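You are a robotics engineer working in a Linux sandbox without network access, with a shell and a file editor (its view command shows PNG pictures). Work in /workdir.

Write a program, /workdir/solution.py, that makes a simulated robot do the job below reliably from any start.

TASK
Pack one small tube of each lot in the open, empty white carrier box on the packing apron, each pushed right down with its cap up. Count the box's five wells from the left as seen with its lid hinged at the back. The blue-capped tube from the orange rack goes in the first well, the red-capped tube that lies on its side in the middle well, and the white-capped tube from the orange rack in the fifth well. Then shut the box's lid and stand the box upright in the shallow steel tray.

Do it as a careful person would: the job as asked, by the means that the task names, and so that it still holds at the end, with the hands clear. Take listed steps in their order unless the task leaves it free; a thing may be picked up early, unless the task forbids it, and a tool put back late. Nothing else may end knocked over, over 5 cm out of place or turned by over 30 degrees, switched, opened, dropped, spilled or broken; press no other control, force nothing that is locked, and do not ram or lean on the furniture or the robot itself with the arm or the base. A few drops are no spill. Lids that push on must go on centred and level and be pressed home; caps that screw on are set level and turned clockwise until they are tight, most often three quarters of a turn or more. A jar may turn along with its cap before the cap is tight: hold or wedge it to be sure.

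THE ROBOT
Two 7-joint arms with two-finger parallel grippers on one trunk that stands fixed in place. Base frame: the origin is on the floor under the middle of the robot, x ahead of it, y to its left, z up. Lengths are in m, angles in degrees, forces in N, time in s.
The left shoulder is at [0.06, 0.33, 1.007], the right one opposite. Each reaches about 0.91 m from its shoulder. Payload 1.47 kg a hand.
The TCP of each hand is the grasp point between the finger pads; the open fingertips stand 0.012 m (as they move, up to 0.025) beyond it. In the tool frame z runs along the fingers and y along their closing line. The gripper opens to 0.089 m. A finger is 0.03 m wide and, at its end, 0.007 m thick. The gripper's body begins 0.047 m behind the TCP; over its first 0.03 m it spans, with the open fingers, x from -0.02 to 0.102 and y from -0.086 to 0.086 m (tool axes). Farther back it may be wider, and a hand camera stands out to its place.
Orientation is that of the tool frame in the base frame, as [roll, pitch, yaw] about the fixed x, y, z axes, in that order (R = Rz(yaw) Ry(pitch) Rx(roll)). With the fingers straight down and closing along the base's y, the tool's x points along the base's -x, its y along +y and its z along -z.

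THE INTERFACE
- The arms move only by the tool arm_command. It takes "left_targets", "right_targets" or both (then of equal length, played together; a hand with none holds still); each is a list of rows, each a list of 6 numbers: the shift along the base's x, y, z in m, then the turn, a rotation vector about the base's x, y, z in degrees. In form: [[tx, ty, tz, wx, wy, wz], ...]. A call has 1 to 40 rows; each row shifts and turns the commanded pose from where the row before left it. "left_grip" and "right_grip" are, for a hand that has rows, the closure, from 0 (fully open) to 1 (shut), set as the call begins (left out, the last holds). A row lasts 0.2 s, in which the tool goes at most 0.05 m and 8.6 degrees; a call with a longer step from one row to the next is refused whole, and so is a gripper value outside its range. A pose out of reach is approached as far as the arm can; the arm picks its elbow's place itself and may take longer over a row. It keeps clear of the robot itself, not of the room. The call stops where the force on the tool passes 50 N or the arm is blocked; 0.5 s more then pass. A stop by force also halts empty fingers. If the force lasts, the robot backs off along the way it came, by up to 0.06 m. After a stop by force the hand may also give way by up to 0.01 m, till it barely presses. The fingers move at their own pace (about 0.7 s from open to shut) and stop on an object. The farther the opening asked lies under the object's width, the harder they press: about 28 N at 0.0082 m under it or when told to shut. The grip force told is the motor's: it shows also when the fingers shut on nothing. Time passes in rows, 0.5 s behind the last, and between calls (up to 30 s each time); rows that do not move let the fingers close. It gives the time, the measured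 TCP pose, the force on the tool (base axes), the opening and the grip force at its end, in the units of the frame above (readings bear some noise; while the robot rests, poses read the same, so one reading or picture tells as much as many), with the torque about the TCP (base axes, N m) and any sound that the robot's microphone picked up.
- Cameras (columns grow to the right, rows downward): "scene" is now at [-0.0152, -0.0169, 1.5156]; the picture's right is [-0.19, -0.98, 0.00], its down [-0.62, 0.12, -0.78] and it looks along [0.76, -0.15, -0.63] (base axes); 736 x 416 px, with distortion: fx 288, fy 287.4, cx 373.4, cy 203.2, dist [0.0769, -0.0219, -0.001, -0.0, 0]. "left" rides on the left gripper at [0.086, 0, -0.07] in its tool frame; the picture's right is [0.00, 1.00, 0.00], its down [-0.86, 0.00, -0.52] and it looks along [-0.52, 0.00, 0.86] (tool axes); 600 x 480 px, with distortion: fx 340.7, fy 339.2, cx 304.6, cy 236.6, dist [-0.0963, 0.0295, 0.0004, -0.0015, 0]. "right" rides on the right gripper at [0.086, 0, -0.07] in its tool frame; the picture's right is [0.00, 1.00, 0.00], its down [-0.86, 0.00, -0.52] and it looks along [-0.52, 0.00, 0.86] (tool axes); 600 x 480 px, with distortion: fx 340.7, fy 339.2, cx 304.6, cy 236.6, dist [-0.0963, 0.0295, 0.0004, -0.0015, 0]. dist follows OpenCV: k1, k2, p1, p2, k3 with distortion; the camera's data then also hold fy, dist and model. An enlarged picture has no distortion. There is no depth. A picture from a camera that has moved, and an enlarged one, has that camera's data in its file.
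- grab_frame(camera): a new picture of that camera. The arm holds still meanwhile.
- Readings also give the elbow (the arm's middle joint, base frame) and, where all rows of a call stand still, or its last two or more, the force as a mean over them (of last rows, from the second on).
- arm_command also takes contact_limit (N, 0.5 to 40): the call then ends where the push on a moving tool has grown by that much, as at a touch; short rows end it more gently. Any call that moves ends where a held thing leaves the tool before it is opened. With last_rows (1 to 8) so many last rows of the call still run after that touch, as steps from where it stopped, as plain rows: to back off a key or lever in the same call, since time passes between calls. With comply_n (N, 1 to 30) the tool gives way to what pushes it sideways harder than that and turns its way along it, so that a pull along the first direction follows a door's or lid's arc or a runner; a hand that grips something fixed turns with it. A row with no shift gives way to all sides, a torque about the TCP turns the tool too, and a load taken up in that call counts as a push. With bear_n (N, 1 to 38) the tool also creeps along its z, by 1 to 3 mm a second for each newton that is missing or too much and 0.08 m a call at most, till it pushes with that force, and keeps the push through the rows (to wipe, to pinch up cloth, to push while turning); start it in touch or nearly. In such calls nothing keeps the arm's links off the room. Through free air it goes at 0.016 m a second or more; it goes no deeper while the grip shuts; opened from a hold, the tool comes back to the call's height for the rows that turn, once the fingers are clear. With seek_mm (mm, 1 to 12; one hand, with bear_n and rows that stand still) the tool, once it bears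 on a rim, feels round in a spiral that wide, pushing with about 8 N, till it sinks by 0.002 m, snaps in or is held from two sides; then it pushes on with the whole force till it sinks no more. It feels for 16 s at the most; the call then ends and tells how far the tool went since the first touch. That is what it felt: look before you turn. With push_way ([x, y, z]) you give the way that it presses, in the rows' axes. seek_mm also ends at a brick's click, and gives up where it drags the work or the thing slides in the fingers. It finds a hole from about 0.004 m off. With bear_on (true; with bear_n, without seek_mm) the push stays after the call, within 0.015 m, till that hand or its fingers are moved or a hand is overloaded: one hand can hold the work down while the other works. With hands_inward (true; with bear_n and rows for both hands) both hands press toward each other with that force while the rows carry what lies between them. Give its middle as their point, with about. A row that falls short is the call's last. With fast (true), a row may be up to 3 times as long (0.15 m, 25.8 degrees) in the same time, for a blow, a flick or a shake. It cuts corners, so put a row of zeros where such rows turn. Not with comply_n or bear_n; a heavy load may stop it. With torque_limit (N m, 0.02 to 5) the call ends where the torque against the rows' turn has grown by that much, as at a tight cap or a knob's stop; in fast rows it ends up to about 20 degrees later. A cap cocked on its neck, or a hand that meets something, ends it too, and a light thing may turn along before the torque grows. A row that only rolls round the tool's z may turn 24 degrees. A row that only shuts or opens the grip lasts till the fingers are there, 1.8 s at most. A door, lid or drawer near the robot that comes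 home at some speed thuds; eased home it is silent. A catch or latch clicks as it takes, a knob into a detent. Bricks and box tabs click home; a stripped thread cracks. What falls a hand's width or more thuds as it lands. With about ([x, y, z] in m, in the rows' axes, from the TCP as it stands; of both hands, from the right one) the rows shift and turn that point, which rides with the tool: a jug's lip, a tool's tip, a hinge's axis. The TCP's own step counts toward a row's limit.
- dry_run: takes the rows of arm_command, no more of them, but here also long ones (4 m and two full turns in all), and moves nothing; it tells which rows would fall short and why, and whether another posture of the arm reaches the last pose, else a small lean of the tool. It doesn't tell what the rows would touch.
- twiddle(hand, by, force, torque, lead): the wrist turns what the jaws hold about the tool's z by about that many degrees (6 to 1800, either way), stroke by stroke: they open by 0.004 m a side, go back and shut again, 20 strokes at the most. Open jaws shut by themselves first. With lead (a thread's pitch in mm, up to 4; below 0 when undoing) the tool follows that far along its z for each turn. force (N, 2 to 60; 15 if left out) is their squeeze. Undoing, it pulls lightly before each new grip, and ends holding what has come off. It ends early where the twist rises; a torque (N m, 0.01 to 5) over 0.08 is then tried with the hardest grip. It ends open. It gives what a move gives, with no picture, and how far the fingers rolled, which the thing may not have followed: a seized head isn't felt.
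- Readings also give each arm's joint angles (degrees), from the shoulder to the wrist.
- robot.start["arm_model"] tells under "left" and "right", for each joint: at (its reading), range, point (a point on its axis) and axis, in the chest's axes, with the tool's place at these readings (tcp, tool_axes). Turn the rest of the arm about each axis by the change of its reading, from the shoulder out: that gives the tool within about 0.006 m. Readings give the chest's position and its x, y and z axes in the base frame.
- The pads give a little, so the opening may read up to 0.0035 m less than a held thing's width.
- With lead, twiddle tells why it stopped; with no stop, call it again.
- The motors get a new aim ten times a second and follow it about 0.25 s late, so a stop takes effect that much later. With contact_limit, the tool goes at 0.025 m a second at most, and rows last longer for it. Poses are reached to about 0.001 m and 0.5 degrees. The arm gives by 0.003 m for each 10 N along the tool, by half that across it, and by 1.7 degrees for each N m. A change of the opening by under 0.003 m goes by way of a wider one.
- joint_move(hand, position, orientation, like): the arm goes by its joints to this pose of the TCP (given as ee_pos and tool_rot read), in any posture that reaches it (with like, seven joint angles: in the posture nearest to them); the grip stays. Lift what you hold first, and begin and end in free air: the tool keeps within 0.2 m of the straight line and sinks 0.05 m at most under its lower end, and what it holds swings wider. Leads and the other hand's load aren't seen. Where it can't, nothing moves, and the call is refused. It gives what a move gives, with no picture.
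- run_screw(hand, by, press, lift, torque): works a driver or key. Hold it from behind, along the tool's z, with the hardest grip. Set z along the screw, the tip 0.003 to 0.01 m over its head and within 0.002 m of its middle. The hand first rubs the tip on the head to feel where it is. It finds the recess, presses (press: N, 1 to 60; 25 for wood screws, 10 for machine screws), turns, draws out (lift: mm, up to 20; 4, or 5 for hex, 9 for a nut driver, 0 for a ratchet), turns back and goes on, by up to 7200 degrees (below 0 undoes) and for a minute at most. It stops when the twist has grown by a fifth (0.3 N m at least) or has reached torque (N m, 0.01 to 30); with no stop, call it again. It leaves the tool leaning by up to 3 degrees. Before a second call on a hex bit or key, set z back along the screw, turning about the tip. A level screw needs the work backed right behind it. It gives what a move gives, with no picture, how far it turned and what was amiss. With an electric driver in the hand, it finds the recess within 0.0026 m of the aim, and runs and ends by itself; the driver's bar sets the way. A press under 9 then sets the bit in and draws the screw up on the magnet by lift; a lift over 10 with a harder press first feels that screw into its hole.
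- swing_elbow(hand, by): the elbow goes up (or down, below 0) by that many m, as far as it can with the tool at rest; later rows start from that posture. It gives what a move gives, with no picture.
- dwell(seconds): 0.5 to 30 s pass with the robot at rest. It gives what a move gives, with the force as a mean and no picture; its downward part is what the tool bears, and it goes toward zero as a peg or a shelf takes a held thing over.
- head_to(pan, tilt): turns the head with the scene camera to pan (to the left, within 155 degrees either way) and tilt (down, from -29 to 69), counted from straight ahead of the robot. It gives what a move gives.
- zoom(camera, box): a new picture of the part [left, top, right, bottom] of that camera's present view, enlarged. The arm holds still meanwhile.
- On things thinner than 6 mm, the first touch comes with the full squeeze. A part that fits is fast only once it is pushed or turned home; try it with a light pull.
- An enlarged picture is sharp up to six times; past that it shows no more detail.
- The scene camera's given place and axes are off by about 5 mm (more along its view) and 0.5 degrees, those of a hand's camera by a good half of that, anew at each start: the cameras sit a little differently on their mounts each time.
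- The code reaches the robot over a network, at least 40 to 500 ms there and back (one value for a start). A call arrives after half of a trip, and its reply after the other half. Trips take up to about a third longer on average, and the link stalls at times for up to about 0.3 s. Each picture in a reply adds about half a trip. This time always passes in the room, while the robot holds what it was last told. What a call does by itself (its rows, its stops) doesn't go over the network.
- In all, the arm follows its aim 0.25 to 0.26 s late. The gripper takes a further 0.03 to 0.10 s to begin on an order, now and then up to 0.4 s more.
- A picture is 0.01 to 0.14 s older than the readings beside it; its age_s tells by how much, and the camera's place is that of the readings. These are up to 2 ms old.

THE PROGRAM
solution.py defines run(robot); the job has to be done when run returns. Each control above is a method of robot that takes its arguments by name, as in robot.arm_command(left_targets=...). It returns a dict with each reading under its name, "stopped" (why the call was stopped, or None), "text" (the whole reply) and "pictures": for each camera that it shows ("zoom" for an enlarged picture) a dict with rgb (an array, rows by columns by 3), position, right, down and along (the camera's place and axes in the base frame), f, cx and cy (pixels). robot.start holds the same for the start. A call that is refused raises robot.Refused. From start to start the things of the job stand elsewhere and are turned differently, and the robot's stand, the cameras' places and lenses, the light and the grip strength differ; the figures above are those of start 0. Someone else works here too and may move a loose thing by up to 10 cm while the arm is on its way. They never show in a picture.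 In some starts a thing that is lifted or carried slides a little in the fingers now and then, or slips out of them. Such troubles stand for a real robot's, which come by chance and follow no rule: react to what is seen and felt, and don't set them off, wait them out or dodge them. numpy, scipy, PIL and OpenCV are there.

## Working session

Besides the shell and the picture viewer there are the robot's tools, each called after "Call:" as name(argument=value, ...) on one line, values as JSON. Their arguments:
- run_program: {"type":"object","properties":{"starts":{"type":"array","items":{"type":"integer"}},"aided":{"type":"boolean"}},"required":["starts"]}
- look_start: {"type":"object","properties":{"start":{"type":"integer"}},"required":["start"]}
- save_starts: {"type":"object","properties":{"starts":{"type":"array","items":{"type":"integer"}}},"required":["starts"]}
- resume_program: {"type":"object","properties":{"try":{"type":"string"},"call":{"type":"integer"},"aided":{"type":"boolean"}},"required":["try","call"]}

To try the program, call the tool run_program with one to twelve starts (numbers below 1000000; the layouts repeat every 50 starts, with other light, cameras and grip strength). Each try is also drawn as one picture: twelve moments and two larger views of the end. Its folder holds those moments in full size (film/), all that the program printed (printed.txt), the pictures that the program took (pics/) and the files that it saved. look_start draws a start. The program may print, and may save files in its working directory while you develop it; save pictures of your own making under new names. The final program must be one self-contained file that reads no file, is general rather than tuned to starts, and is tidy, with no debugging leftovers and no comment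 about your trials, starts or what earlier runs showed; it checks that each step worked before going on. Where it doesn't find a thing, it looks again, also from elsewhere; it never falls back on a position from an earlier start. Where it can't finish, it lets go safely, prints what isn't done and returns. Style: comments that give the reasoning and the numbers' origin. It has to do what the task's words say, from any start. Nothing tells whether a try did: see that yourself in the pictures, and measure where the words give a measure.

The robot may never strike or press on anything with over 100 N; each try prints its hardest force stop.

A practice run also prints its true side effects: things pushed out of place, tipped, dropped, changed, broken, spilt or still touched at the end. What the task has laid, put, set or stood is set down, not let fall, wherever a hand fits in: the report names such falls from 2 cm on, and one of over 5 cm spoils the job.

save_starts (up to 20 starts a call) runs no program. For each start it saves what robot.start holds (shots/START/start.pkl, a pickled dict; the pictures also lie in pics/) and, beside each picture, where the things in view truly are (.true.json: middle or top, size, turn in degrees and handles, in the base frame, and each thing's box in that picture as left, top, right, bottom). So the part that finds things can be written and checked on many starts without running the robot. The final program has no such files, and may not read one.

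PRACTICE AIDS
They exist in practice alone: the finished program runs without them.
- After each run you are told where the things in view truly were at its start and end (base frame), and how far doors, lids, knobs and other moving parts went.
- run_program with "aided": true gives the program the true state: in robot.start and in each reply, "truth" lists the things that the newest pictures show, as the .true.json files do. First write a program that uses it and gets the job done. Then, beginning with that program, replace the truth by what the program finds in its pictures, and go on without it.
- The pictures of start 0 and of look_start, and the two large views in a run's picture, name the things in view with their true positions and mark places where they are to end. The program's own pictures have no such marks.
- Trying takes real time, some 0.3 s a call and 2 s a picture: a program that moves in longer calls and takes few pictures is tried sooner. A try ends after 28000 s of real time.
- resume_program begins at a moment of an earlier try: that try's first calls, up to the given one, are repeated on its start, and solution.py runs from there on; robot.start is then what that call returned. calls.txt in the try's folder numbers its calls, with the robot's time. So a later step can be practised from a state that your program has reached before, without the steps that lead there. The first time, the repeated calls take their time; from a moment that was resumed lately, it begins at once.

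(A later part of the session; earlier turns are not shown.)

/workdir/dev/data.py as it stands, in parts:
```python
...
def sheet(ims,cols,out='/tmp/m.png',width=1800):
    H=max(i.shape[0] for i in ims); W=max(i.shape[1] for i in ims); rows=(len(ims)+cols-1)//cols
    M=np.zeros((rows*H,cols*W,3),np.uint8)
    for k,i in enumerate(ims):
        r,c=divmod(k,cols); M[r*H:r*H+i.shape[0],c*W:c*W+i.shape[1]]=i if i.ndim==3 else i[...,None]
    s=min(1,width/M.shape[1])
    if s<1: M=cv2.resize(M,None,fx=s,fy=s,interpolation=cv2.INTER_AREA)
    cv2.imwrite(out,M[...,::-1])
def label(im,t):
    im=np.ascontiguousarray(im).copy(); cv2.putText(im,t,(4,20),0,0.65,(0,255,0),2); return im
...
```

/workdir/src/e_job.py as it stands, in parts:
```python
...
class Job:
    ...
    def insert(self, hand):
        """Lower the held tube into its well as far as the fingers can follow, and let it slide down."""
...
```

Call:
run_program(starts=[20,21,22,23,24])

```text
start 20: the program ran to its end; ended at 492 s after 283 calls; force stops 0; side effects: none; picture: runs/032_start20/film.png
truly, at the start (base frame, m): small tube middle [0.757, -0.186, 0.846], turned -90.0 degrees; first well of the carrier box in dial pocket 4 top [0.665, 0.104, 0.822], turned -58.0 degrees; racked small tube middle [0.757, -0.108, 0.846], turned -90.0 degrees; last well of the carrier box in dial pocket 4 top [0.697, 0.054, 0.822], turned -58.0 degrees; red-capped old-lot tube middle [0.653, 0.003, 0.826], turned 0.0 degrees; middle well of the carrier box in dial pocket 4 top [0.681, 0.079, 0.822], turned -58.0 degrees; box lid middle [0.695, 0.088, 0.883], turned to 120.0 degrees (shut 0.0, open 115.0); carrier box middle [0.681, 0.079, 0.845], turned -58.0 degrees; steel tray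 middle [0.616, -0.146, 0.828], turned -109.0 degrees; tube rack middle [0.77, -0.16, 0.831], turned -90.0 degrees
truly, at the end (base frame, m): small tube middle [0.627, -0.115, 0.849], turned -118.0 degrees; first well of the carrier box in dial pocket 4 top [0.628, -0.116, 0.826], turned -109.0 degrees; racked small tube middle [0.608, -0.173, 0.849], turned -132.0 degrees; last well of the carrier box in dial pocket 4 top [0.608, -0.173, 0.826], turned -109.0 degrees; red-capped old-lot tube middle [0.618, -0.145, 0.849], turned -32.0 degrees; middle well of the carrier box in dial pocket 4 top [0.618, -0.144, 0.826], turned -109.0 degrees; box lid middle [0.616, -0.144, 0.875], turned to 0.1 degrees (shut 0.0, open 115.0); carrier box middle [0.618, -0.144, 0.849], turned -109.0 degrees; steel tray middle [0.616, -0.146, 0.828], turned -109.0 degrees; print button middle [0.763, -0.565, 0.9], slid to -0.0 (shut 0.0, open 0.004); index button middle [0.796, 0.463, 0.895], slid to -0.0 (shut 0.0, open 0.004); check button middle [0.796, 0.398, 0.895], slid to -0.0 (shut 0.0, open 0.004); reset button middle [0.796, 0.527, 0.895], slid to -0.0 (shut 0.0, open 0.004); emergency stop button middle [0.8, 0.591, 0.916], slid to 0.0 (shut 0.0, open 0.007); label printer middle [0.801, -0.535, 0.857], turned -90.0 degrees; printer lid middle [0.841, -0.535, 0.902], turned to -0.0 degrees (shut 0.0, open 105.0)
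truly, parts that move: box lid turns from 0 (shut) to 115 (open) degrees: 120 at the start, -0 to 120.3 on the way, 0.1 at the end; check button slides from 0 (shut) to 4 (open) mm: -0 at the start, -0 to -0 on the way, -0 at the end; top drawer slides from 0 (shut) to 340 (open) mm: 0 at the start, 0 to 0 on the way, 0 at the end; check scale tare button slides from 0 (shut) to 2 (open) mm: -0 at the start, -0 to -0 on the way, -0 at the end; print button slides from 0 (shut) to 4 (open) mm: -0 at the start, -0 to -0 on the way, -0 at the end; printer lid turns from 0 (shut) to 105 (open) degrees: -0 at the start, -0 to -0 on the way, -0 at the end; box lid turns from 0 (shut) to 115 (open) degrees: 120 at the start, 120 to 120 on the way, 120 at the end; box lid turns from 0 (shut) to 115 (open) degrees: -0 at the start, -0 to -0 on the way, -0 at the end
Done: the three tubes are packed, and the shut box stands in the tray.

start 21: the program ran to its end; ended at 600 s after 351 calls; force stops 0; side effects: none; picture: runs/032_start21/film.png
truly, at the start (base frame, m): small tube middle [0.807, -0.186, 0.846], turned -90.0 degrees; first well of the carrier box in dial pocket 4 top [0.73, 0.117, 0.822], turned 125.0 degrees; racked small tube middle [0.807, -0.108, 0.846], turned -90.0 degrees; last well of the carrier box in dial pocket 4 top [0.696, 0.165, 0.822], turned 125.0 degrees; red-capped old-lot tube middle [0.703, 0.003, 0.826], turned 0.0 degrees; middle well of the carrier box in dial pocket 4 top [0.713, 0.141, 0.822], turned 125.0 degrees; box lid middle [0.699, 0.131, 0.883], turned to 120.0 degrees (shut 0.0, open 115.0); carrier box middle [0.713, 0.141, 0.845], turned 125.0 degrees; steel tray middle [0.693, -0.16, 0.828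], turned 57.0 degrees; print button middle [0.813, -0.565, 0.9], slid to -0.0 (shut 0.0, open 0.004); reject bin middle [0.765, -0.86, 0.855], turned -94.0 degrees
truly, at the end (base frame, m): first well of the carrier box in dial pocket 4 top [0.708, -0.135, 0.826], turned -123.0 degrees; last well of the carrier box in dial pocket 4 top [0.675, -0.185, 0.826], turned -123.0 degrees; middle well of the carrier box in dial pocket 4 top [0.692, -0.16, 0.826], turned -123.0 degrees; box lid middle [0.69, -0.159, 0.875], turned to -0.0 degrees (shut 0.0, open 115.0); carrier box middle [0.692, -0.16, 0.849], turned -123.0 degrees; steel tray middle [0.693, -0.16, 0.828], turned 57.0 degrees; print button middle [0.813, -0.565, 0.9], slid to -0.0 (shut 0.0, open 0.004); index button middle [0.845, 0.463, 0.895], slid to -0.0 (shut 0.0, open 0.004); check button middle [0.845, 0.399, 0.895], slid to -0.0 (shut 0.0, open 0.004); reset button middle [0.845, 0.527, 0.895], slid to -0.0 (shut 0.0, open 0.004); emergency stop button middle [0.85, 0.591, 0.916], slid to 0.0 (shut 0.0, open 0.007); label printer middle [0.851, -0.535, 0.857], turned -90.0 degrees; printer lid middle [0.891, -0.535, 0.902], turned to -0.0 degrees (shut 0.0, open 105.0)
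truly, parts that move: box lid turns from 0 (shut) to 115 (open) degrees: 120 at the start, -0 to 120.3 on the way, -0 at the end; print button slides from 0 (shut) to 4 (open) mm: -0 at the start, -0 to -0 on the way, -0 at the end; printer lid turns from 0 (shut) to 105 (open) degrees: -0 at the start, -0 to -0 on the way, -0 at the end; box lid turns from 0 (shut) to 115 (open) degrees: 120 at the start, 120 to 120 on the way, 120 at the end; check button slides from 0 (shut) to 4 (open) mm: -0 at the start, -0 to -0 on the way, -0 at the end; top drawer slides from 0 (shut) to 340 (open) mm: 0 at the start, 0 to 0 on the way, 0 at the end; index button slides from 0 (shut) to 4 (open) mm: -0 at the start, -0 to -0 on the way, -0 at the end; box lid turns from 0 (shut) to 115 (open) degrees: -0 at the start, -0 to -0 on the way, -0 at the end
Trouble: the lid was not felt to come home
Done: the three tubes are packed, and the shut box stands in the tray.

start 22: the program ran to its end; ended at 454 s after 251 calls; force stops 0; side effects: none; picture: runs/032_start22/film.png
truly, at the start (base frame, m): small tube middle [0.707, -0.136, 0.846], turned -90.0 degrees; first well of the carrier box in dial pocket 4 top [0.561, 0.103, 0.822], turned 71.0 degrees; racked small tube middle [0.707, -0.058, 0.846], turned -90.0 degrees; last well of the carrier box in dial pocket 4 top [0.581, 0.159, 0.822], turned 71.0 degrees; red-capped old-lot tube middle [0.603, 0.053, 0.826], turned 0.0 degrees; middle well of the carrier box in dial pocket 4 top [0.571, 0.131, 0.822], turned 71.0 degrees; box lid middle [0.555, 0.136, 0.883], turned to 120.0 degrees (shut 0.0, open 115.0); carrier box middle [0.571, 0.131, 0.845], turned 71.0 degrees; steel tray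 middle [0.613, -0.293, 0.828], turned -85.0 degrees; print button middle [0.713, -0.515, 0.9], slid to -0.0 (shut 0.0, open 0.004); reject bin middle [0.665, -0.81, 0.855], turned -94.0 degrees
truly, at the end (base frame, m): small tube middle [0.615, -0.322, 0.849], turned 74.0 degrees; first well of the carrier box in dial pocket 4 top [0.616, -0.322, 0.826], turned 95.0 degrees; racked small tube middle [0.611, -0.263, 0.849], turned 81.0 degrees; last well of the carrier box in dial pocket 4 top [0.61, -0.262, 0.826], turned 95.0 degrees; red-capped old-lot tube middle [0.612, -0.292, 0.849], turned 174.0 degrees; middle well of the carrier box in dial pocket 4 top [0.613, -0.292, 0.826], turned 95.0 degrees; box lid middle [0.615, -0.292, 0.875], turned to 0.1 degrees (shut 0.0, open 115.0); carrier box middle [0.613, -0.292, 0.849], turned 95.0 degrees; steel tray middle [0.613, -0.293, 0.828], turned -85.0 degrees; print button middle [0.713, -0.515, 0.9], slid to -0.0 (shut 0.0, open 0.004); check button middle [0.746, 0.448, 0.895], slid to -0.0 (shut 0.0, open 0.004); index button middle [0.746, 0.513, 0.895], slid to -0.0 (shut 0.0, open 0.004); reset button middle [0.746, 0.577, 0.895], slid to -0.0 (shut 0.0, open 0.004); label printer middle [0.751, -0.485, 0.857], turned -90.0 degrees; printer lid middle [0.791, -0.485, 0.902], turned to -0.0 degrees (shut 0.0, open 105.0); emergency stop button middle [0.75, 0.641, 0.916], slid to 0.0 (shut 0.0, open 0.007)
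truly, parts that move: box lid turns from 0 (shut) to 115 (open) degrees: 120 at the start, -0 to 122.2 on the way, 0.1 at the end; print button slides from 0 (shut) to 4 (open) mm: -0 at the start, -0 to -0 on the way, -0 at the end; top drawer slides from 0 (shut) to 340 (open) mm: 0 at the start, 0 to 0 on the way, 0 at the end; check scale tare button slides from 0 (shut) to 2 (open) mm: -0 at the start, -0 to -0 on the way, -0 at the end; printer lid turns from 0 (shut) to 105 (open) degrees: -0 at the start, -0 to -0 on the way, -0 at the end; check button slides from 0 (shut) to 4 (open) mm: -0 at the start, -0 to -0 on the way, -0 at the end; box lid turns from 0 (shut) to 115 (open) degrees: 120 at the start, 120 to 120 on the way, 120 at the end; box lid turns from 0 (shut) to 115 (open) degrees: -0 at the start, -0 to -0 on the way, -0 at the end
Done: the three tubes are packed, and the shut box stands in the tray.

start 23: the program ran to its end; ended at 447 s after 281 calls; force stops 0; side effects: none; picture: runs/032_start23/film.png
truly, at the start (base frame, m): small tube middle [0.757, -0.186, 0.846], turned -90.0 degrees; first well of the carrier box in dial pocket 4 top [0.627, 0.153, 0.822], turned -96.0 degrees; racked small tube middle [0.757, -0.108, 0.846], turned -90.0 degrees; last well of the carrier box in dial pocket 4 top [0.621, 0.093, 0.822], turned -96.0 degrees; red-capped old-lot tube middle [0.653, 0.003, 0.826], turned 0.0 degrees; middle well of the carrier box in dial pocket 4 top [0.624, 0.123, 0.822], turned -96.0 degrees; box lid middle [0.641, 0.121, 0.883], turned to 120.0 degrees (shut 0.0, open 115.0); carrier box middle [0.624, 0.123, 0.845], turned -96.0 degrees; steel tray middle [0.57, -0.424, 0.828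], turned -174.0 degrees; print button middle [0.763, -0.565, 0.9], slid to -0.0 (shut 0.0, open 0.004); reject bin middle [0.715, -0.86, 0.855], turned -94.0 degrees; label printer cord middle [0.795, -0.673, 0.831]; shipping carton left flap middle [0.712, -0.969, 0.904], turned to 7.0 degrees (shut -90.0, open 60.0); label printer middle [0.801, -0.535, 0.857], turned -90.0 degrees; label printer plug middle [0.852, -0.728, 0.872], turned -90.0 degrees; printer lid middle [0.841, -0.535, 0.902], turned to -0.0 degrees (shut 0.0, open 105.0)
truly, at the end (base frame, m): small tube middle [0.6, -0.421, 0.849], turned 179.0 degrees; first well of the carrier box in dial pocket 4 top [0.599, -0.421, 0.826], turned -175.0 degrees; racked small tube middle [0.54, -0.428, 0.849], turned 165.0 degrees; last well of the carrier box in dial pocket 4 top [0.54, -0.427, 0.826], turned -175.0 degrees; red-capped old-lot tube middle [0.569, -0.424, 0.849], turned -96.0 degrees; middle well of the carrier box in dial pocket 4 top [0.569, -0.424, 0.826], turned -175.0 degrees; box lid middle [0.569, -0.422, 0.875], turned to -0.0 degrees (shut 0.0, open 115.0); carrier box middle [0.569, -0.424, 0.849], turned -175.0 degrees; steel tray middle [0.57, -0.424, 0.828], turned -174.0 degrees; print button middle [0.763, -0.565, 0.9], slid to -0.0 (shut 0.0, open 0.004); index button middle [0.796, 0.463, 0.895], slid to -0.0 (shut 0.0, open 0.004); check button middle [0.796, 0.398, 0.895], slid to -0.0 (shut 0.0, open 0.004); reset button middle [0.796, 0.527, 0.895], slid to -0.0 (shut 0.0, open 0.004); emergency stop button middle [0.8, 0.591, 0.916], slid to 0.0 (shut 0.0, open 0.007); label printer middle [0.801, -0.535, 0.857], turned -90.0 degrees; printer lid middle [0.841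, -0.535, 0.902], turned to -0.0 degrees (shut 0.0, open 105.0)
truly, parts that move: box lid turns from 0 (shut) to 115 (open) degrees: 120 at the start, -0 to 120.1 on the way, -0 at the end; print button slides from 0 (shut) to 4 (open) mm: -0 at the start, -0 to -0 on the way, -0 at the end; shipping carton left flap turns from -90 (shut) to 60 (open) degrees: 7 at the start, 7 to 7 on the way, 7 at the end; printer lid turns from 0 (shut) to 105 (open) degrees: -0 at the start, -0 to -0 on the way, -0 at the end; check button slides from 0 (shut) to 4 (open) mm: -0 at the start, -0 to -0 on the way, -0 at the end; top drawer slides from 0 (shut) to 340 (open) mm: 0 at the start, 0 to 0 on the way, 0 at the end; check scale tare button slides from 0 (shut) to 2 (open) mm: -0 at the start, -0 to -0 on the way, -0 at the end; index button slides from 0 (shut) to 4 (open) mm: -0 at the start, -0 to -0 on the way, -0 at the end
Done: the three tubes are packed, and the shut box stands in the tray.

start 24: the program ran to its end; ended at 427 s after 252 calls; force stops 0; side effects: none; picture: runs/032_start24/film.png
truly, at the start (base frame, m): small tube middle [0.757, -0.186, 0.846], turned -90.0 degrees; first well of the carrier box in dial pocket 4 top [0.634, 0.132, 0.822], turned -84.0 degrees; racked small tube middle [0.757, -0.108, 0.846], turned -90.0 degrees; last well of the carrier box in dial pocket 4 top [0.64, 0.072, 0.822], turned -84.0 degrees; red-capped old-lot tube middle [0.653, 0.003, 0.826], turned 0.0 degrees; middle well of the carrier box in dial pocket 4 top [0.637, 0.102, 0.822], turned -84.0 degrees; box lid middle [0.654, 0.104, 0.883], turned to 120.0 degrees (shut 0.0, open 115.0); carrier box middle [0.637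, 0.102, 0.845], turned -84.0 degrees; steel tray middle [0.529, -0.269, 0.828], turned 61.0 degrees; print button middle [0.763, -0.565, 0.9], slid to -0.0 (shut 0.0, open 0.004); reject bin middle [0.715, -0.86, 0.855], turned -94.0 degrees; label printer cord middle [0.795, -0.673, 0.831]; shipping carton left flap middle [0.712, -0.969, 0.904], turned to 7.0 degrees (shut -90.0, open 60.0); label printer middle [0.801, -0.535, 0.857], turned -90.0 degrees; label printer plug middle [0.852, -0.728, 0.872], turned -90.0 degrees; printer lid middle [0.841, -0.535, 0.902], turned to -0.0 degrees (shut 0.0, open 105.0)
truly, at the end (base frame, m): small tube middle [0.542, -0.243, 0.849], turned -129.0 degrees; first well of the carrier box in dial pocket 4 top [0.543, -0.243, 0.826], turned -119.0 degrees; racked small tube middle [0.514, -0.296, 0.849], turned -144.0 degrees; last well of the carrier box in dial pocket 4 top [0.514, -0.296, 0.826], turned -119.0 degrees; red-capped old-lot tube middle [0.528, -0.27, 0.849], turned -44.0 degrees; middle well of the carrier box in dial pocket 4 top [0.528, -0.27, 0.826], turned -119.0 degrees; box lid middle [0.526, -0.269, 0.875], turned to 0.0 degrees (shut 0.0, open 115.0); carrier box middle [0.528, -0.27, 0.849], turned -119.0 degrees; steel tray middle [0.529, -0.269, 0.828], turned 61.0 degrees; print button middle [0.763, -0.565, 0.9], slid to -0.0 (shut 0.0, open 0.004); index button middle [0.796, 0.463, 0.895], slid to -0.0 (shut 0.0, open 0.004); check button middle [0.796, 0.398, 0.895], slid to -0.0 (shut 0.0, open 0.004); reset button middle [0.796, 0.527, 0.895], slid to -0.0 (shut 0.0, open 0.004); emergency stop button middle [0.8, 0.591, 0.916], slid to 0.0 (shut 0.0, open 0.007); label printer middle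 [0.801, -0.535, 0.857], turned -90.0 degrees; printer lid middle [0.841, -0.535, 0.902], turned to -0.0 degrees (shut 0.0, open 105.0)
truly, parts that move: box lid turns from 0 (shut) to 115 (open) degrees: 120 at the start, -0 to 120.1 on the way, 0 at the end; print button slides from 0 (shut) to 4 (open) mm: -0 at the start, -0 to -0 on the way, -0 at the end; shipping carton left flap turns from -90 (shut) to 60 (open) degrees: 7 at the start, 7 to 7 on the way, 7 at the end; printer lid turns from 0 (shut) to 105 (open) degrees: -0 at the start, -0 to -0 on the way, -0 at the end; check button slides from 0 (shut) to 4 (open) mm: -0 at the start, -0 to -0 on the way, -0 at the end; check scale tare button slides from 0 (shut) to 2 (open) mm: -0 at the start, -0 to -0 on the way, -0 at the end; top drawer slides from 0 (shut) to 340 (open) mm: 0 at the start, 0 to 0 on the way, 0 at the end; box lid turns from 0 (shut) to 115 (open) degrees: 120 at the start, 120 to 120 on the way, 120 at the end
Done: the three tubes are packed, and the shut box stands in the tray.
```

View /workdir/runs/032_start21/film.png

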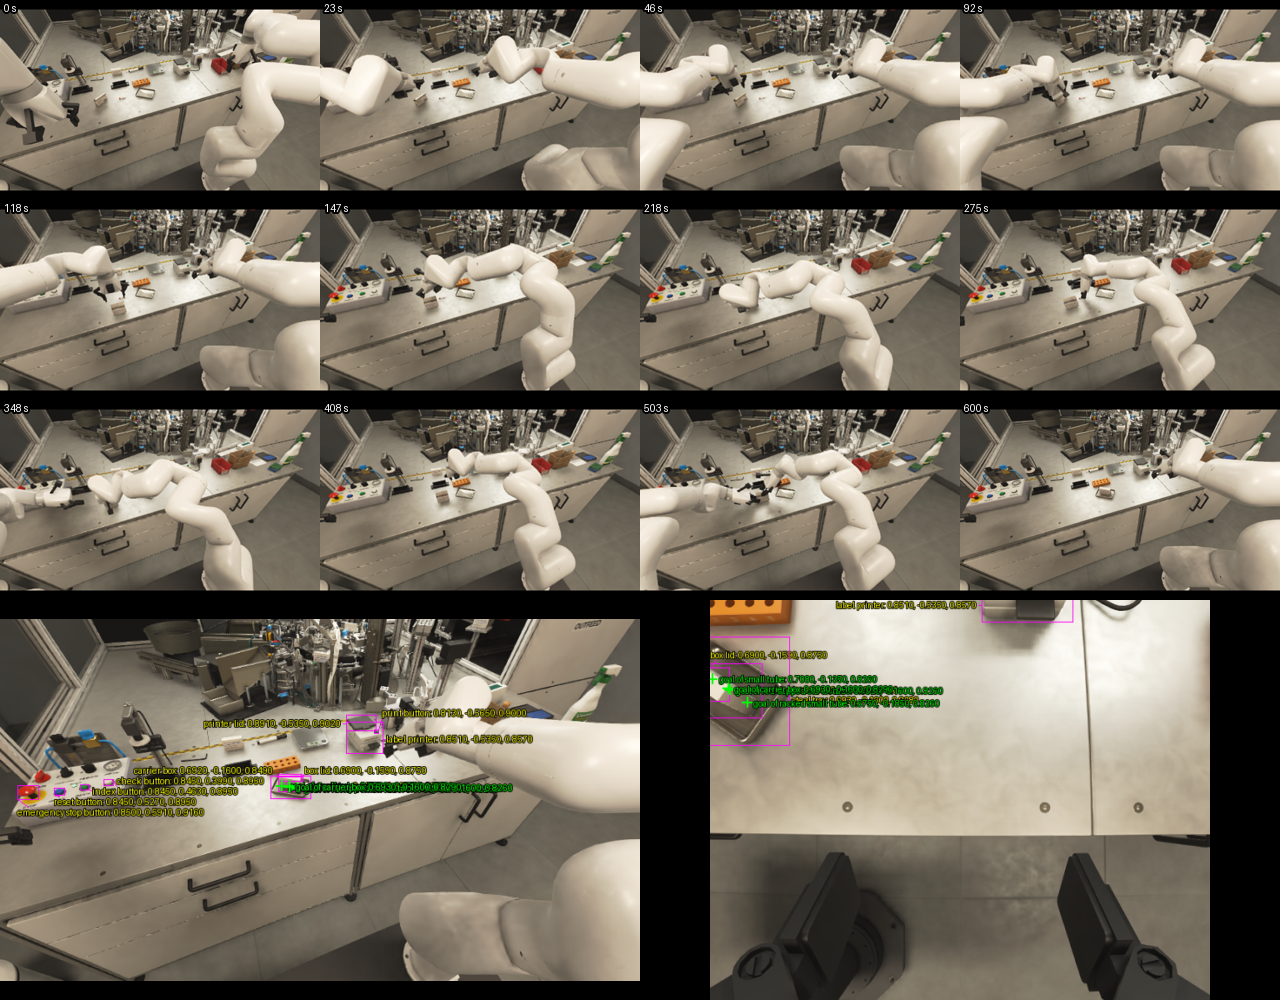

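```bash
cd /workdir; ls runs/032_start21; ls runs/032_start21/pics/*.png | wc -l; tail -125 runs/032_start21/calls.txt | cut -c1-170 | head -75
```

```text
calls.txt
film
film.png
pics
printed.txt
solution.py
76
227 408.2 s zoom
228 410.4 s arm_command
229 411.2 s arm_command
230 412.0 s arm_command
231 413.2 s arm_command
232 414.4 s arm_command
233 415.8 s arm_command
234 423.0 s arm_command
235 426.9 s arm_command
236 428.6 s arm_command
237 429.7 s dwell
238 429.8 s zoom
239 430.0 s zoom
240 432.0 s arm_command
241 433.1 s dwell
242 433.2 s zoom
243 433.4 s zoom
244 434.6 s arm_command
245 435.4 s arm_command
246 436.2 s arm_command
247 437.0 s arm_command
248 437.8 s arm_command
249 438.6 s arm_command
250 439.5 s arm_command
251 441.0 s arm_command
252 442.8 s arm_command
253 443.9 s dwell
254 444.1 s zoom
255 444.2 s zoom
256 446.3 s arm_command
257 447.4 s dwell
258 447.6 s zoom
259 447.8 s zoom
260 448.9 s arm_command
261 449.8 s arm_command
262 450.6 s arm_command
263 451.4 s arm_command
264 452.3 s arm_command
265 453.1 s arm_command
266 453.9 s arm_command
267 454.7 s arm_command
268 457.0 s arm_command
269 458.0 s arm_command
270 459.2 s arm_command
271 460.4 s arm_command
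272 461.6 s arm_command
273 464.1 s joint_move
274 466.8 s arm_command
275 467.9 s dwell
276 468.0 s zoom
277 468.7 s zoom
278 470.3 s arm_command
279 471.9 s arm_command
280 472.7 s arm_command
281 474.6 s arm_command
282 477.0 s arm_command
283 478.6 s arm_command
284 479.7 s arm_command
285 482.2 s joint_move
286 485.5 s arm_command
287 486.6 s dwell
288 486.7 s zoom
289 490.6 s arm_command
290 491.4 s arm_command
291 493.2 s arm_command
292 494.5 s arm_command
293 498.3 s arm_command
294 500.1 s arm_command
295 501.0 s arm_command
296 501.8 s arm_command
297 502.6 s arm_command
298 503.4 s arm_command
299 506.6 s arm_command
300 508.6 s arm_command
301 510.8 s arm_command
```

```bash
cd /workdir; ls runs/032_start21/pics/*.png | xargs -n1 basename | tr '\n' ' '; cat > dev/verify.py <<'EOF'
"""Sheet of each run's last close look into the open box (the one before the lid is folded) and of the last picture."""
import sys,re; sys.path.insert(0,'/workdir/dev')
from data import *
import json
ims=[]
for d in sorted(x for pat in sys.argv[1].split(',') for x in glob.glob('/workdir/runs/'+pat)):
    fs=[f for f in sorted(glob.glob(d+'/pics/*.png'),key=lambda f:int(os.path.basename(f).split('_')[0])) if not os.path.basename(f).startswith('000_')]
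    best=None
    for f in fs:
        im=cv2.imread(f)[...,::-1]; x=np.log(im.astype(np.float32)+12); x=x-np.median(x.reshape(-1,3),0)
        red=(x@np.float32([1,-.5,-.5])>0.55)&(x@np.float32([0,1,-1])<0.25); blue=x@np.float32([-.5,-.5,1])>0.22
        if 'zoom' in f and red.sum()>400 and blue.sum()>400 and im.mean()>40: best=f,im
    ims.append(label(best[1],os.path.basename(d)+' '+os.path.basename(best[0])) if best else np.zeros((480,600,3),np.uint8))
sheet(ims,int(sys.argv[2]),width=1500)
EOF
python3 dev/verify.py '032*' 3
```

```text
000_left.png 000_right.png 000_scene.png 008_left.png 009_right.png 010_zoom.png 011_zoom.png 012_zoom.png 014_zoom.png 015_zoom.png 016_zoom.png 017_zoom.png 018_zoom.png 019_zoom.png 021_zoom.png 023_zoom.png 024_zoom.png 029_zoom.png 033_zoom.png 036_zoom.png 040_zoom.png 043_zoom.png 050_zoom.png 065_zoom.png 071_zoom.png 085_zoom.png 092_zoom.png 095_zoom.png 098_zoom.png 102_zoom.png 105_zoom.png 111_zoom.png 115_zoom.png 126_zoom.png 127_zoom.png 130_zoom.png 131_zoom.png 150_zoom.png 151_zoom.png 163_zoom.png 181_zoom.png 187_zoom.png 190_zoom.png 204_zoom.png 205_zoom.png 208_zoom.png 209_zoom.png 225_zoom.png 226_zoom.png 241_zoom.png 252_zoom.png 257_zoom.png 261_zoom.png 273_zoom.png 274_zoom.png 277_zoom.png 278_zoom.png 289_zoom.png 290_zoom.png 293_zoom.png 294_zoom.png 312_zoom.png 313_zoom.png 325_zoom.png 357_left.png 358_right.png 359_zoom.png 360_zoom.png 361_zoom.png 362_zoom.png 366_zoom.png 370_zoom.png 378_zoom.png 383_zoom.png 389_zoom.png 390_zoom.png 
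```

View /tmp/m.png

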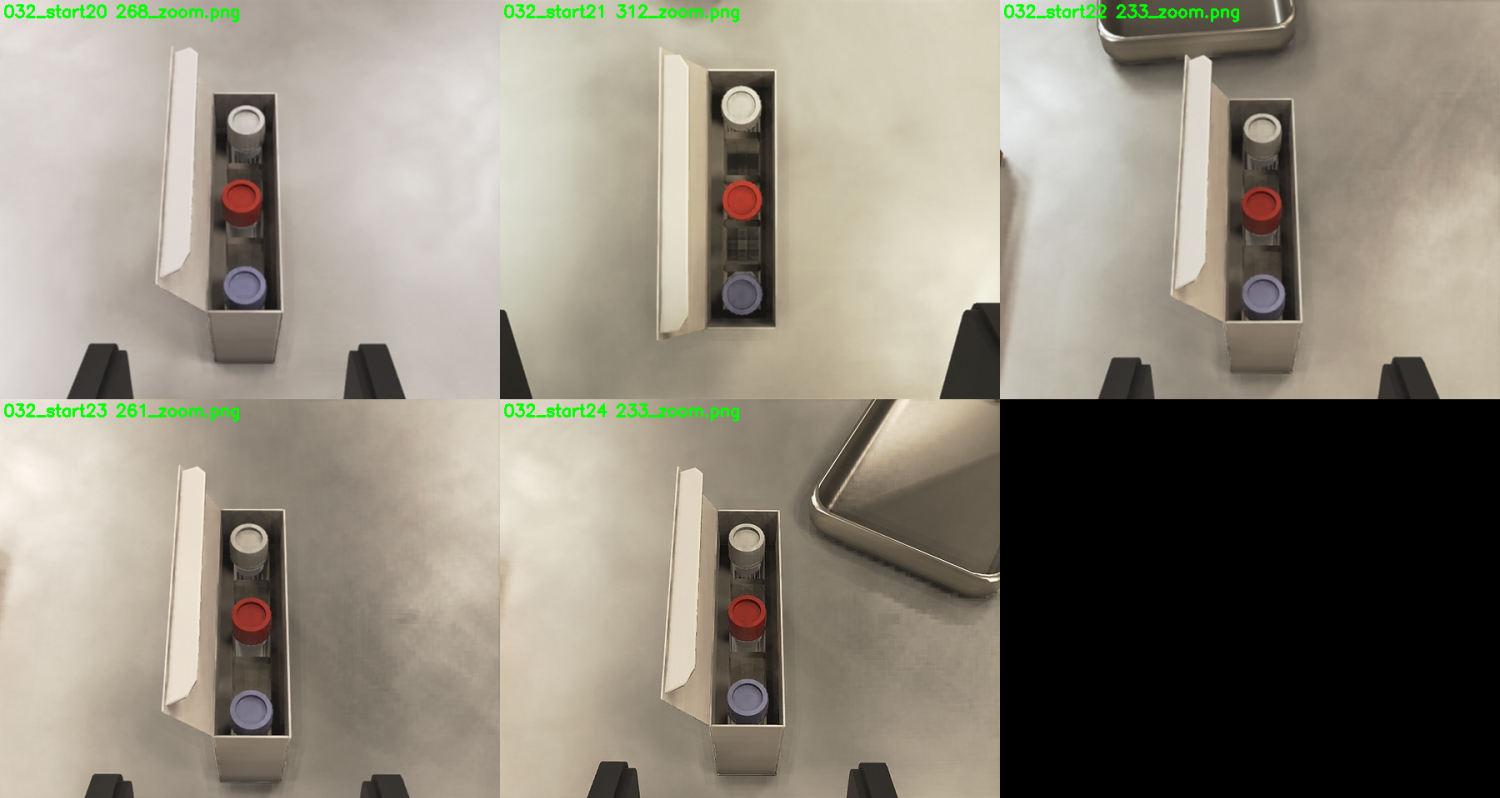

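Call:
run_program(starts=[25,26,27,28,29])

```text
start 25: the program ran to its end; ended at 524 s after 273 calls; force stops 0; side effects: none; picture: runs/033_start25/film.png
truly, at the start (base frame, m): small tube middle [0.757, -0.186, 0.846], turned -90.0 degrees; first well of the carrier box in dial pocket 4 top [0.665, 0.104, 0.822], turned 68.0 degrees; racked small tube middle [0.757, -0.108, 0.846], turned -90.0 degrees; last well of the carrier box in dial pocket 4 top [0.687, 0.16, 0.822], turned 68.0 degrees; red-capped old-lot tube middle [0.653, 0.003, 0.826], turned 0.0 degrees; middle well of the carrier box in dial pocket 4 top [0.676, 0.132, 0.822], turned 68.0 degrees; box lid middle [0.66, 0.138, 0.883], turned to 120.0 degrees (shut 0.0, open 115.0); carrier box middle [0.676, 0.132, 0.845], turned 68.0 degrees; steel tray middle [0.561, -0.121, 0.828], turned 159.0 degrees; print button middle [0.763, -0.565, 0.9], slid to -0.0 (shut 0.0, open 0.004); reject bin middle [0.715, -0.86, 0.855], turned -94.0 degrees; label printer cord middle [0.796, -0.672, 0.831]
truly, at the end (base frame, m): small tube middle [0.591, -0.136, 0.849], turned 148.0 degrees; first well of the carrier box in dial pocket 4 top [0.591, -0.136, 0.826], turned 158.0 degrees; racked small tube middle [0.535, -0.113, 0.849], turned 136.0 degrees; last well of the carrier box in dial pocket 4 top [0.535, -0.113, 0.826], turned 158.0 degrees; red-capped old-lot tube middle [0.563, -0.125, 0.849], turned -127.0 degrees; middle well of the carrier box in dial pocket 4 top [0.563, -0.124, 0.826], turned 158.0 degrees; box lid middle [0.564, -0.122, 0.875], turned to 0.1 degrees (shut 0.0, open 115.0); carrier box middle [0.563, -0.124, 0.849], turned 158.0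 degrees; steel tray middle [0.561, -0.121, 0.828], turned 159.0 degrees; print button middle [0.763, -0.565, 0.9], slid to -0.0 (shut 0.0, open 0.004); index button middle [0.795, 0.463, 0.895], slid to -0.0 (shut 0.0, open 0.004); check button middle [0.795, 0.399, 0.895], slid to -0.0 (shut 0.0, open 0.004); reset button middle [0.795, 0.527, 0.895], slid to -0.0 (shut 0.0, open 0.004); emergency stop button middle [0.8, 0.591, 0.916], slid to 0.0 (shut 0.0, open 0.007); label printer middle [0.801, -0.535, 0.857], turned -90.0 degrees; printer lid middle [0.841, -0.535, 0.902], turned to -0.0 degrees (shut 0.0, open 105.0)
truly, parts that move: box lid turns from 0 (shut) to 115 (open) degrees: 120 at the start, -0 to 120.2 on the way, 0.1 at the end; print button slides from 0 (shut) to 4 (open) mm: -0 at the start, -0 to -0 on the way, -0 at the end; check button slides from 0 (shut) to 4 (open) mm: -0 at the start, -0 to -0 on the way, -0 at the end; top drawer slides from 0 (shut) to 340 (open) mm: 0 at the start, 0 to 0 on the way, 0 at the end; check scale tare button slides from 0 (shut) to 2 (open) mm: -0 at the start, -0 to -0 on the way, -0 at the end; printer lid turns from 0 (shut) to 105 (open) degrees: -0 at the start, -0 to -0 on the way, -0 at the end; box lid turns from 0 (shut) to 115 (open) degrees: 120 at the start, 120 to 120 on the way, 120 at the end; index button slides from 0 (shut) to 4 (open) mm: -0 at the start, -0 to -0 on the way, -0 at the end
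Done: the three tubes are packed, and the shut box stands in the tray.

start 26: the program ran to its end; ended at 453 s after 253 calls; force stops 0; side effects: none; picture: runs/033_start26/film.png
truly, at the start (base frame, m): small tube middle [0.807, -0.136, 0.846], turned -90.0 degrees; first well of the carrier box in dial pocket 4 top [0.7, 0.17, 0.822], turned -164.0 degrees; racked small tube middle [0.807, -0.058, 0.846], turned -90.0 degrees; last well of the carrier box in dial pocket 4 top [0.642, 0.153, 0.822], turned -164.0 degrees; red-capped old-lot tube middle [0.703, 0.053, 0.826], turned 0.0 degrees; box lid middle [0.676, 0.146, 0.883], turned to 120.0 degrees (shut 0.0, open 115.0); carrier box middle [0.671, 0.162, 0.845], turned -164.0 degrees; steel tray middle [0.66, -0.36, 0.828], turned -41.0 degrees; print button middle [0.813, -0.515, 0.9], slid to -0.0 (shut 0.0, open 0.004); reject bin middle [0.765, -0.81, 0.855], turned -94.0 degrees
truly, at the end (base frame, m): small tube middle [0.681, -0.379, 0.849], turned 119.0 degrees; first well of the carrier box in dial pocket 4 top [0.681, -0.379, 0.826], turned 138.0 degrees; racked small tube middle [0.636, -0.34, 0.849], turned 119.0 degrees; last well of the carrier box in dial pocket 4 top [0.637, -0.339, 0.826], turned 138.0 degrees; red-capped old-lot tube middle [0.659, -0.36, 0.849], turned -156.0 degrees; middle well of the carrier box in dial pocket 4 top [0.659, -0.359, 0.826], turned 138.0 degrees; box lid middle [0.66, -0.357, 0.875], turned to 0.0 degrees (shut 0.0, open 115.0); carrier box middle [0.659, -0.359, 0.849], turned 138.0 degrees; steel tray middle [0.66, -0.36, 0.828], turned -41.0 degrees; print button middle [0.813, -0.515, 0.9], slid to -0.0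 (shut 0.0, open 0.004); check button middle [0.846, 0.448, 0.895], slid to -0.0 (shut 0.0, open 0.004); index button middle [0.846, 0.513, 0.895], slid to -0.0 (shut 0.0, open 0.004); reset button middle [0.846, 0.577, 0.895], slid to -0.0 (shut 0.0, open 0.004); label printer middle [0.851, -0.485, 0.857], turned -90.0 degrees; emergency stop button middle [0.85, 0.641, 0.916], slid to 0.0 (shut 0.0, open 0.007); printer lid middle [0.891, -0.485, 0.902], turned to -0.0 degrees (shut 0.0, open 105.0)
truly, parts that move: box lid turns from 0 (shut) to 115 (open) degrees: 120 at the start, -0 to 120.3 on the way, 0 at the end; print button slides from 0 (shut) to 4 (open) mm: -0 at the start, -0 to -0 on the way, -0 at the end; printer lid turns from 0 (shut) to 105 (open) degrees: -0 at the start, -0 to -0 on the way, -0 at the end; box lid turns from 0 (shut) to 115 (open) degrees: 120 at the start, 120 to 120 on the way, 120 at the end; top drawer slides from 0 (shut) to 340 (open) mm: 0 at the start, 0 to 0 on the way, 0 at the end; check button slides from 0 (shut) to 4 (open) mm: -0 at the start, -0 to -0 on the way, -0 at the end; index button slides from 0 (shut) to 4 (open) mm: -0 at the start, -0 to -0 on the way, -0 at the end; box lid turns from 0 (shut) to 115 (open) degrees: -0 at the start, -0 to -0 on the way, -0 at the end
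Done: the three tubes are packed, and the shut box stands in the tray.

start 27: the program ran to its end; ended at 492 s after 268 calls; force stops 0; side effects: none; picture: runs/033_start27/film.png
truly, at the start (base frame, m): small tube middle [0.757, -0.186, 0.846], turned -90.0 degrees; first well of the carrier box in dial pocket 4 top [0.6, 0.125, 0.822], turned 43.0 degrees; racked small tube middle [0.757, -0.108, 0.846], turned -90.0 degrees; last well of the carrier box in dial pocket 4 top [0.644, 0.167, 0.822], turned 43.0 degrees; red-capped old-lot tube middle [0.653, 0.003, 0.826], turned 0.0 degrees; middle well of the carrier box in dial pocket 4 top [0.622, 0.146, 0.822], turned 43.0 degrees; box lid middle [0.61, 0.158, 0.883], turned to 120.0 degrees (shut 0.0, open 115.0); carrier box middle [0.622, 0.146, 0.845], turned 43.0 degrees; steel tray middle [0.513, -0.277, 0.828], turned 71.0 degrees; print button middle [0.763, -0.565, 0.9], slid to -0.0 (shut 0.0, open 0.004); reject bin middle [0.715, -0.86, 0.855], turned -94.0 degrees; label printer cord middle [0.796, -0.672, 0.831]; label printer middle [0.801, -0.535, 0.857], turned -90.0 degrees; printer lid middle [0.841, -0.535, 0.902], turned to -0.0 degrees (shut 0.0, open 105.0); shipping carton left flap middle [0.712, -0.969, 0.904], turned to 7.0 degrees (shut -90.0, open 60.0); label printer plug middle [0.852, -0.727, 0.872], turned -90.0 degrees
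truly, at the end (base frame, m): small tube middle [0.523, -0.25, 0.849], turned -118.0 degrees; first well of the carrier box in dial pocket 4 top [0.524, -0.25, 0.826], turned -109.0 degrees; racked small tube middle [0.505, -0.306, 0.849], turned -131.0 degrees; last well of the carrier box in dial pocket 4 top [0.505, -0.307, 0.826], turned -109.0 degrees; red-capped old-lot tube middle [0.514, -0.278, 0.849], turned -37.0 degrees; middle well of the carrier box in dial pocket 4 top [0.515, -0.278, 0.826], turned -109.0 degrees; box lid middle [0.512, -0.278, 0.875], turned to 0.0 degrees (shut 0.0, open 115.0); carrier box middle [0.515, -0.278, 0.849], turned -109.0 degrees; steel tray middle [0.513, -0.277, 0.828], turned 71.0 degrees; print button middle [0.763, -0.565, 0.9], slid to -0.0 (shut 0.0, open 0.004); index button middle [0.795, 0.463, 0.895], slid to -0.0 (shut 0.0, open 0.004); check button middle [0.795, 0.399, 0.895], slid to -0.0 (shut 0.0, open 0.004); reset button middle [0.795, 0.527, 0.895], slid to -0.0 (shut 0.0, open 0.004); emergency stop button middle [0.8, 0.591, 0.916], slid to 0.0 (shut 0.0, open 0.007); label printer middle [0.801, -0.535, 0.857], turned -90.0 degrees; printer lid middle [0.841, -0.535, 0.902], turned to -0.0 degrees (shut 0.0, open 105.0)
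truly, parts that move: box lid turns from 0 (shut) to 115 (open) degrees: 120 at the start, -0 to 120.2 on the way, 0 at the end; print button slides from 0 (shut) to 4 (open) mm: -0 at the start, -0 to -0 on the way, -0 at the end; printer lid turns from 0 (shut) to 105 (open) degrees: -0 at the start, -0 to -0 on the way, -0 at the end; shipping carton left flap turns from -90 (shut) to 60 (open) degrees: 7 at the start, 7 to 7 on the way, 7 at the end; check button slides from 0 (shut) to 4 (open) mm: -0 at the start, -0 to -0 on the way, -0 at the end; check scale tare button slides from 0 (shut) to 2 (open) mm: -0 at the start, -0 to -0 on the way, -0 at the end; top drawer slides from 0 (shut) to 340 (open) mm: 0 at the start, 0 to 0 on the way, 0 at the end; index button slides from 0 (shut) to 4 (open) mm: -0 at the start, -0 to -0 on the way, -0 at the end
Done: the three tubes are packed, and the shut box stands in the tray.

start 28: the program ran to its end; ended at 568 s after 286 calls; force stops 0; side effects: none; picture: runs/033_start28/film.png
truly, at the start (base frame, m): small tube middle [0.707, -0.186, 0.846], turned -90.0 degrees; first well of the carrier box in dial pocket 4 top [0.609, 0.136, 0.822], turned -62.0 degrees; racked small tube middle [0.707, -0.108, 0.846], turned -90.0 degrees; last well of the carrier box in dial pocket 4 top [0.637, 0.083, 0.822], turned -62.0 degrees; red-capped old-lot tube middle [0.603, 0.003, 0.826], turned 0.0 degrees; middle well of the carrier box in dial pocket 4 top [0.623, 0.11, 0.822], turned -62.0 degrees; box lid middle [0.638, 0.118, 0.883], turned to 120.0 degrees (shut 0.0, open 115.0); carrier box middle [0.623, 0.11, 0.845], turned -62.0 degrees; steel tray middle [0.528, -0.213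, 0.828], turned -53.0 degrees; print button middle [0.713, -0.565, 0.9], slid to -0.0 (shut 0.0, open 0.004); reject bin middle [0.665, -0.86, 0.855], turned -94.0 degrees; label printer cord middle [0.745, -0.673, 0.831]; label printer middle [0.751, -0.535, 0.857], turned -90.0 degrees; label printer plug middle [0.802, -0.728, 0.872], turned -90.0 degrees; printer lid middle [0.791, -0.535, 0.902], turned to -0.0 degrees (shut 0.0, open 105.0); shipping carton left flap middle [0.662, -0.969, 0.904], turned to 7.0 degrees (shut -90.0, open 60.0)
truly, at the end (base frame, m): small tube middle [0.511, -0.188, 0.849], turned -66.0 degrees; first well of the carrier box in dial pocket 4 top [0.512, -0.188, 0.826], turned -53.0 degrees; racked small tube middle [0.548, -0.235, 0.849], turned -77.0 degrees; last well of the carrier box in dial pocket 4 top [0.548, -0.235, 0.826], turned -53.0 degrees; red-capped old-lot tube middle [0.53, -0.211, 0.849], turned 18.0 degrees; middle well of the carrier box in dial pocket 4 top [0.53, -0.211, 0.826], turned -53.0 degrees; box lid middle [0.528, -0.213, 0.875], turned to 0.0 degrees (shut 0.0, open 115.0); carrier box middle [0.53, -0.211, 0.849], turned -53.0 degrees; steel tray middle [0.528, -0.213, 0.828], turned -53.0 degrees; print button middle [0.713, -0.565, 0.9], slid to -0.0 (shut 0.0, open 0.004); index button middle [0.746, 0.463, 0.895], slid to -0.0 (shut 0.0, open 0.004); check button middle [0.746, 0.398, 0.895], slid to -0.0 (shut 0.0, open 0.004); reset button middle [0.746, 0.527, 0.895], slid to -0.0 (shut 0.0, open 0.004); emergency stop button middle [0.75, 0.591, 0.916], slid to 0.0 (shut 0.0, open 0.007); label printer middle [0.751, -0.535, 0.857], turned -90.0 degrees; printer lid middle [0.791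, -0.535, 0.902], turned to -0.0 degrees (shut 0.0, open 105.0)
truly, parts that move: box lid turns from 0 (shut) to 115 (open) degrees: 120 at the start, -0 to 120.2 on the way, 0 at the end; print button slides from 0 (shut) to 4 (open) mm: -0 at the start, -0 to -0 on the way, -0 at the end; printer lid turns from 0 (shut) to 105 (open) degrees: -0 at the start, -0 to -0 on the way, -0 at the end; shipping carton left flap turns from -90 (shut) to 60 (open) degrees: 7 at the start, 7 to 7 on the way, 7 at the end; top drawer slides from 0 (shut) to 340 (open) mm: 0 at the start, 0 to 0 on the way, 0 at the end; check button slides from 0 (shut) to 4 (open) mm: -0 at the start, -0 to -0 on the way, -0 at the end; check scale tare button slides from 0 (shut) to 2 (open) mm: -0 at the start, -0 to -0 on the way, -0 at the end; gauge needle turns from 0 (shut) to 270 (open) degrees: 162 at the start, 162 to 162 on the way, 162 at the end
Done: the three tubes are packed, and the shut box stands in the tray.

start 29: the program ran to its end; ended at 497 s after 275 calls; force stops 0; side effects: none; picture: runs/033_start29/film.png
truly, at the start (base frame, m): small tube middle [0.757, -0.236, 0.846], turned -90.0 degrees; first well of the carrier box in dial pocket 4 top [0.646, 0.056, 0.822], turned 28.0 degrees; racked small tube middle [0.757, -0.158, 0.846], turned -90.0 degrees; last well of the carrier box in dial pocket 4 top [0.7, 0.084, 0.822], turned 28.0 degrees; red-capped old-lot tube middle [0.653, -0.047, 0.826], turned 0.0 degrees; middle well of the carrier box in dial pocket 4 top [0.673, 0.07, 0.822], turned 28.0 degrees; box lid middle [0.665, 0.085, 0.883], turned to 120.0 degrees (shut 0.0, open 115.0); carrier box middle [0.673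, 0.07, 0.845], turned 28.0 degrees; steel tray middle [0.667, -0.415, 0.828], turned -176.0 degrees
truly, at the end (base frame, m): small tube middle [0.695, -0.413, 0.849], turned -176.0 degrees; first well of the carrier box in dial pocket 4 top [0.695, -0.413, 0.826], turned -177.0 degrees; racked small tube middle [0.634, -0.416, 0.849], turned 168.0 degrees; last well of the carrier box in dial pocket 4 top [0.635, -0.416, 0.826], turned -177.0 degrees; red-capped old-lot tube middle [0.665, -0.415, 0.849], turned -102.0 degrees; middle well of the carrier box in dial pocket 4 top [0.665, -0.414, 0.826], turned -177.0 degrees; box lid middle [0.665, -0.412, 0.875], turned to -0.0 degrees (shut 0.0, open 115.0); carrier box middle [0.665, -0.414, 0.849], turned -177.0 degrees; steel tray middle [0.667, -0.415, 0.828], turned -176.0 degrees; reset button middle [0.796, 0.477, 0.895], slid to -0.0 (shut 0.0, open 0.004); index button middle [0.796, 0.413, 0.895], slid to -0.0 (shut 0.0, open 0.004); emergency stop button middle [0.8, 0.541, 0.916], slid to 0.0 (shut 0.0, open 0.007); print button middle [0.763, -0.615, 0.9], slid to -0.0 (shut 0.0, open 0.004); check button middle [0.796, 0.348, 0.895], slid to -0.0 (shut 0.0, open 0.004); label printer middle [0.801, -0.585, 0.857], turned -90.0 degrees; printer lid middle [0.841, -0.585, 0.902], turned to -0.0 degrees (shut 0.0, open 105.0)
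truly, parts that move: box lid turns from 0 (shut) to 115 (open) degrees: 120 at the start, -0 to 120.4 on the way, -0 at the end; check button slides from 0 (shut) to 4 (open) mm: -0 at the start, -0 to -0 on the way, -0 at the end; index button slides from 0 (shut) to 4 (open) mm: -0 at the start, -0 to -0 on the way, -0 at the end; print button slides from 0 (shut) to 4 (open) mm: -0 at the start, -0 to -0 on the way, -0 at the end; printer lid turns from 0 (shut) to 105 (open) degrees: -0 at the start, -0 to -0 on the way, -0 at the end; check scale tare button slides from 0 (shut) to 2 (open) mm: -0 at the start, -0 to -0 on the way, -0 at the end; box lid turns from 0 (shut) to 115 (open) degrees: 120 at the start, 120 to 120 on the way, 120 at the end; top drawer slides from 0 (shut) to 340 (open) mm: 0 at the start, 0 to 0 on the way, 0 at the end
Done: the three tubes are packed, and the shut box stands in the tray.
```

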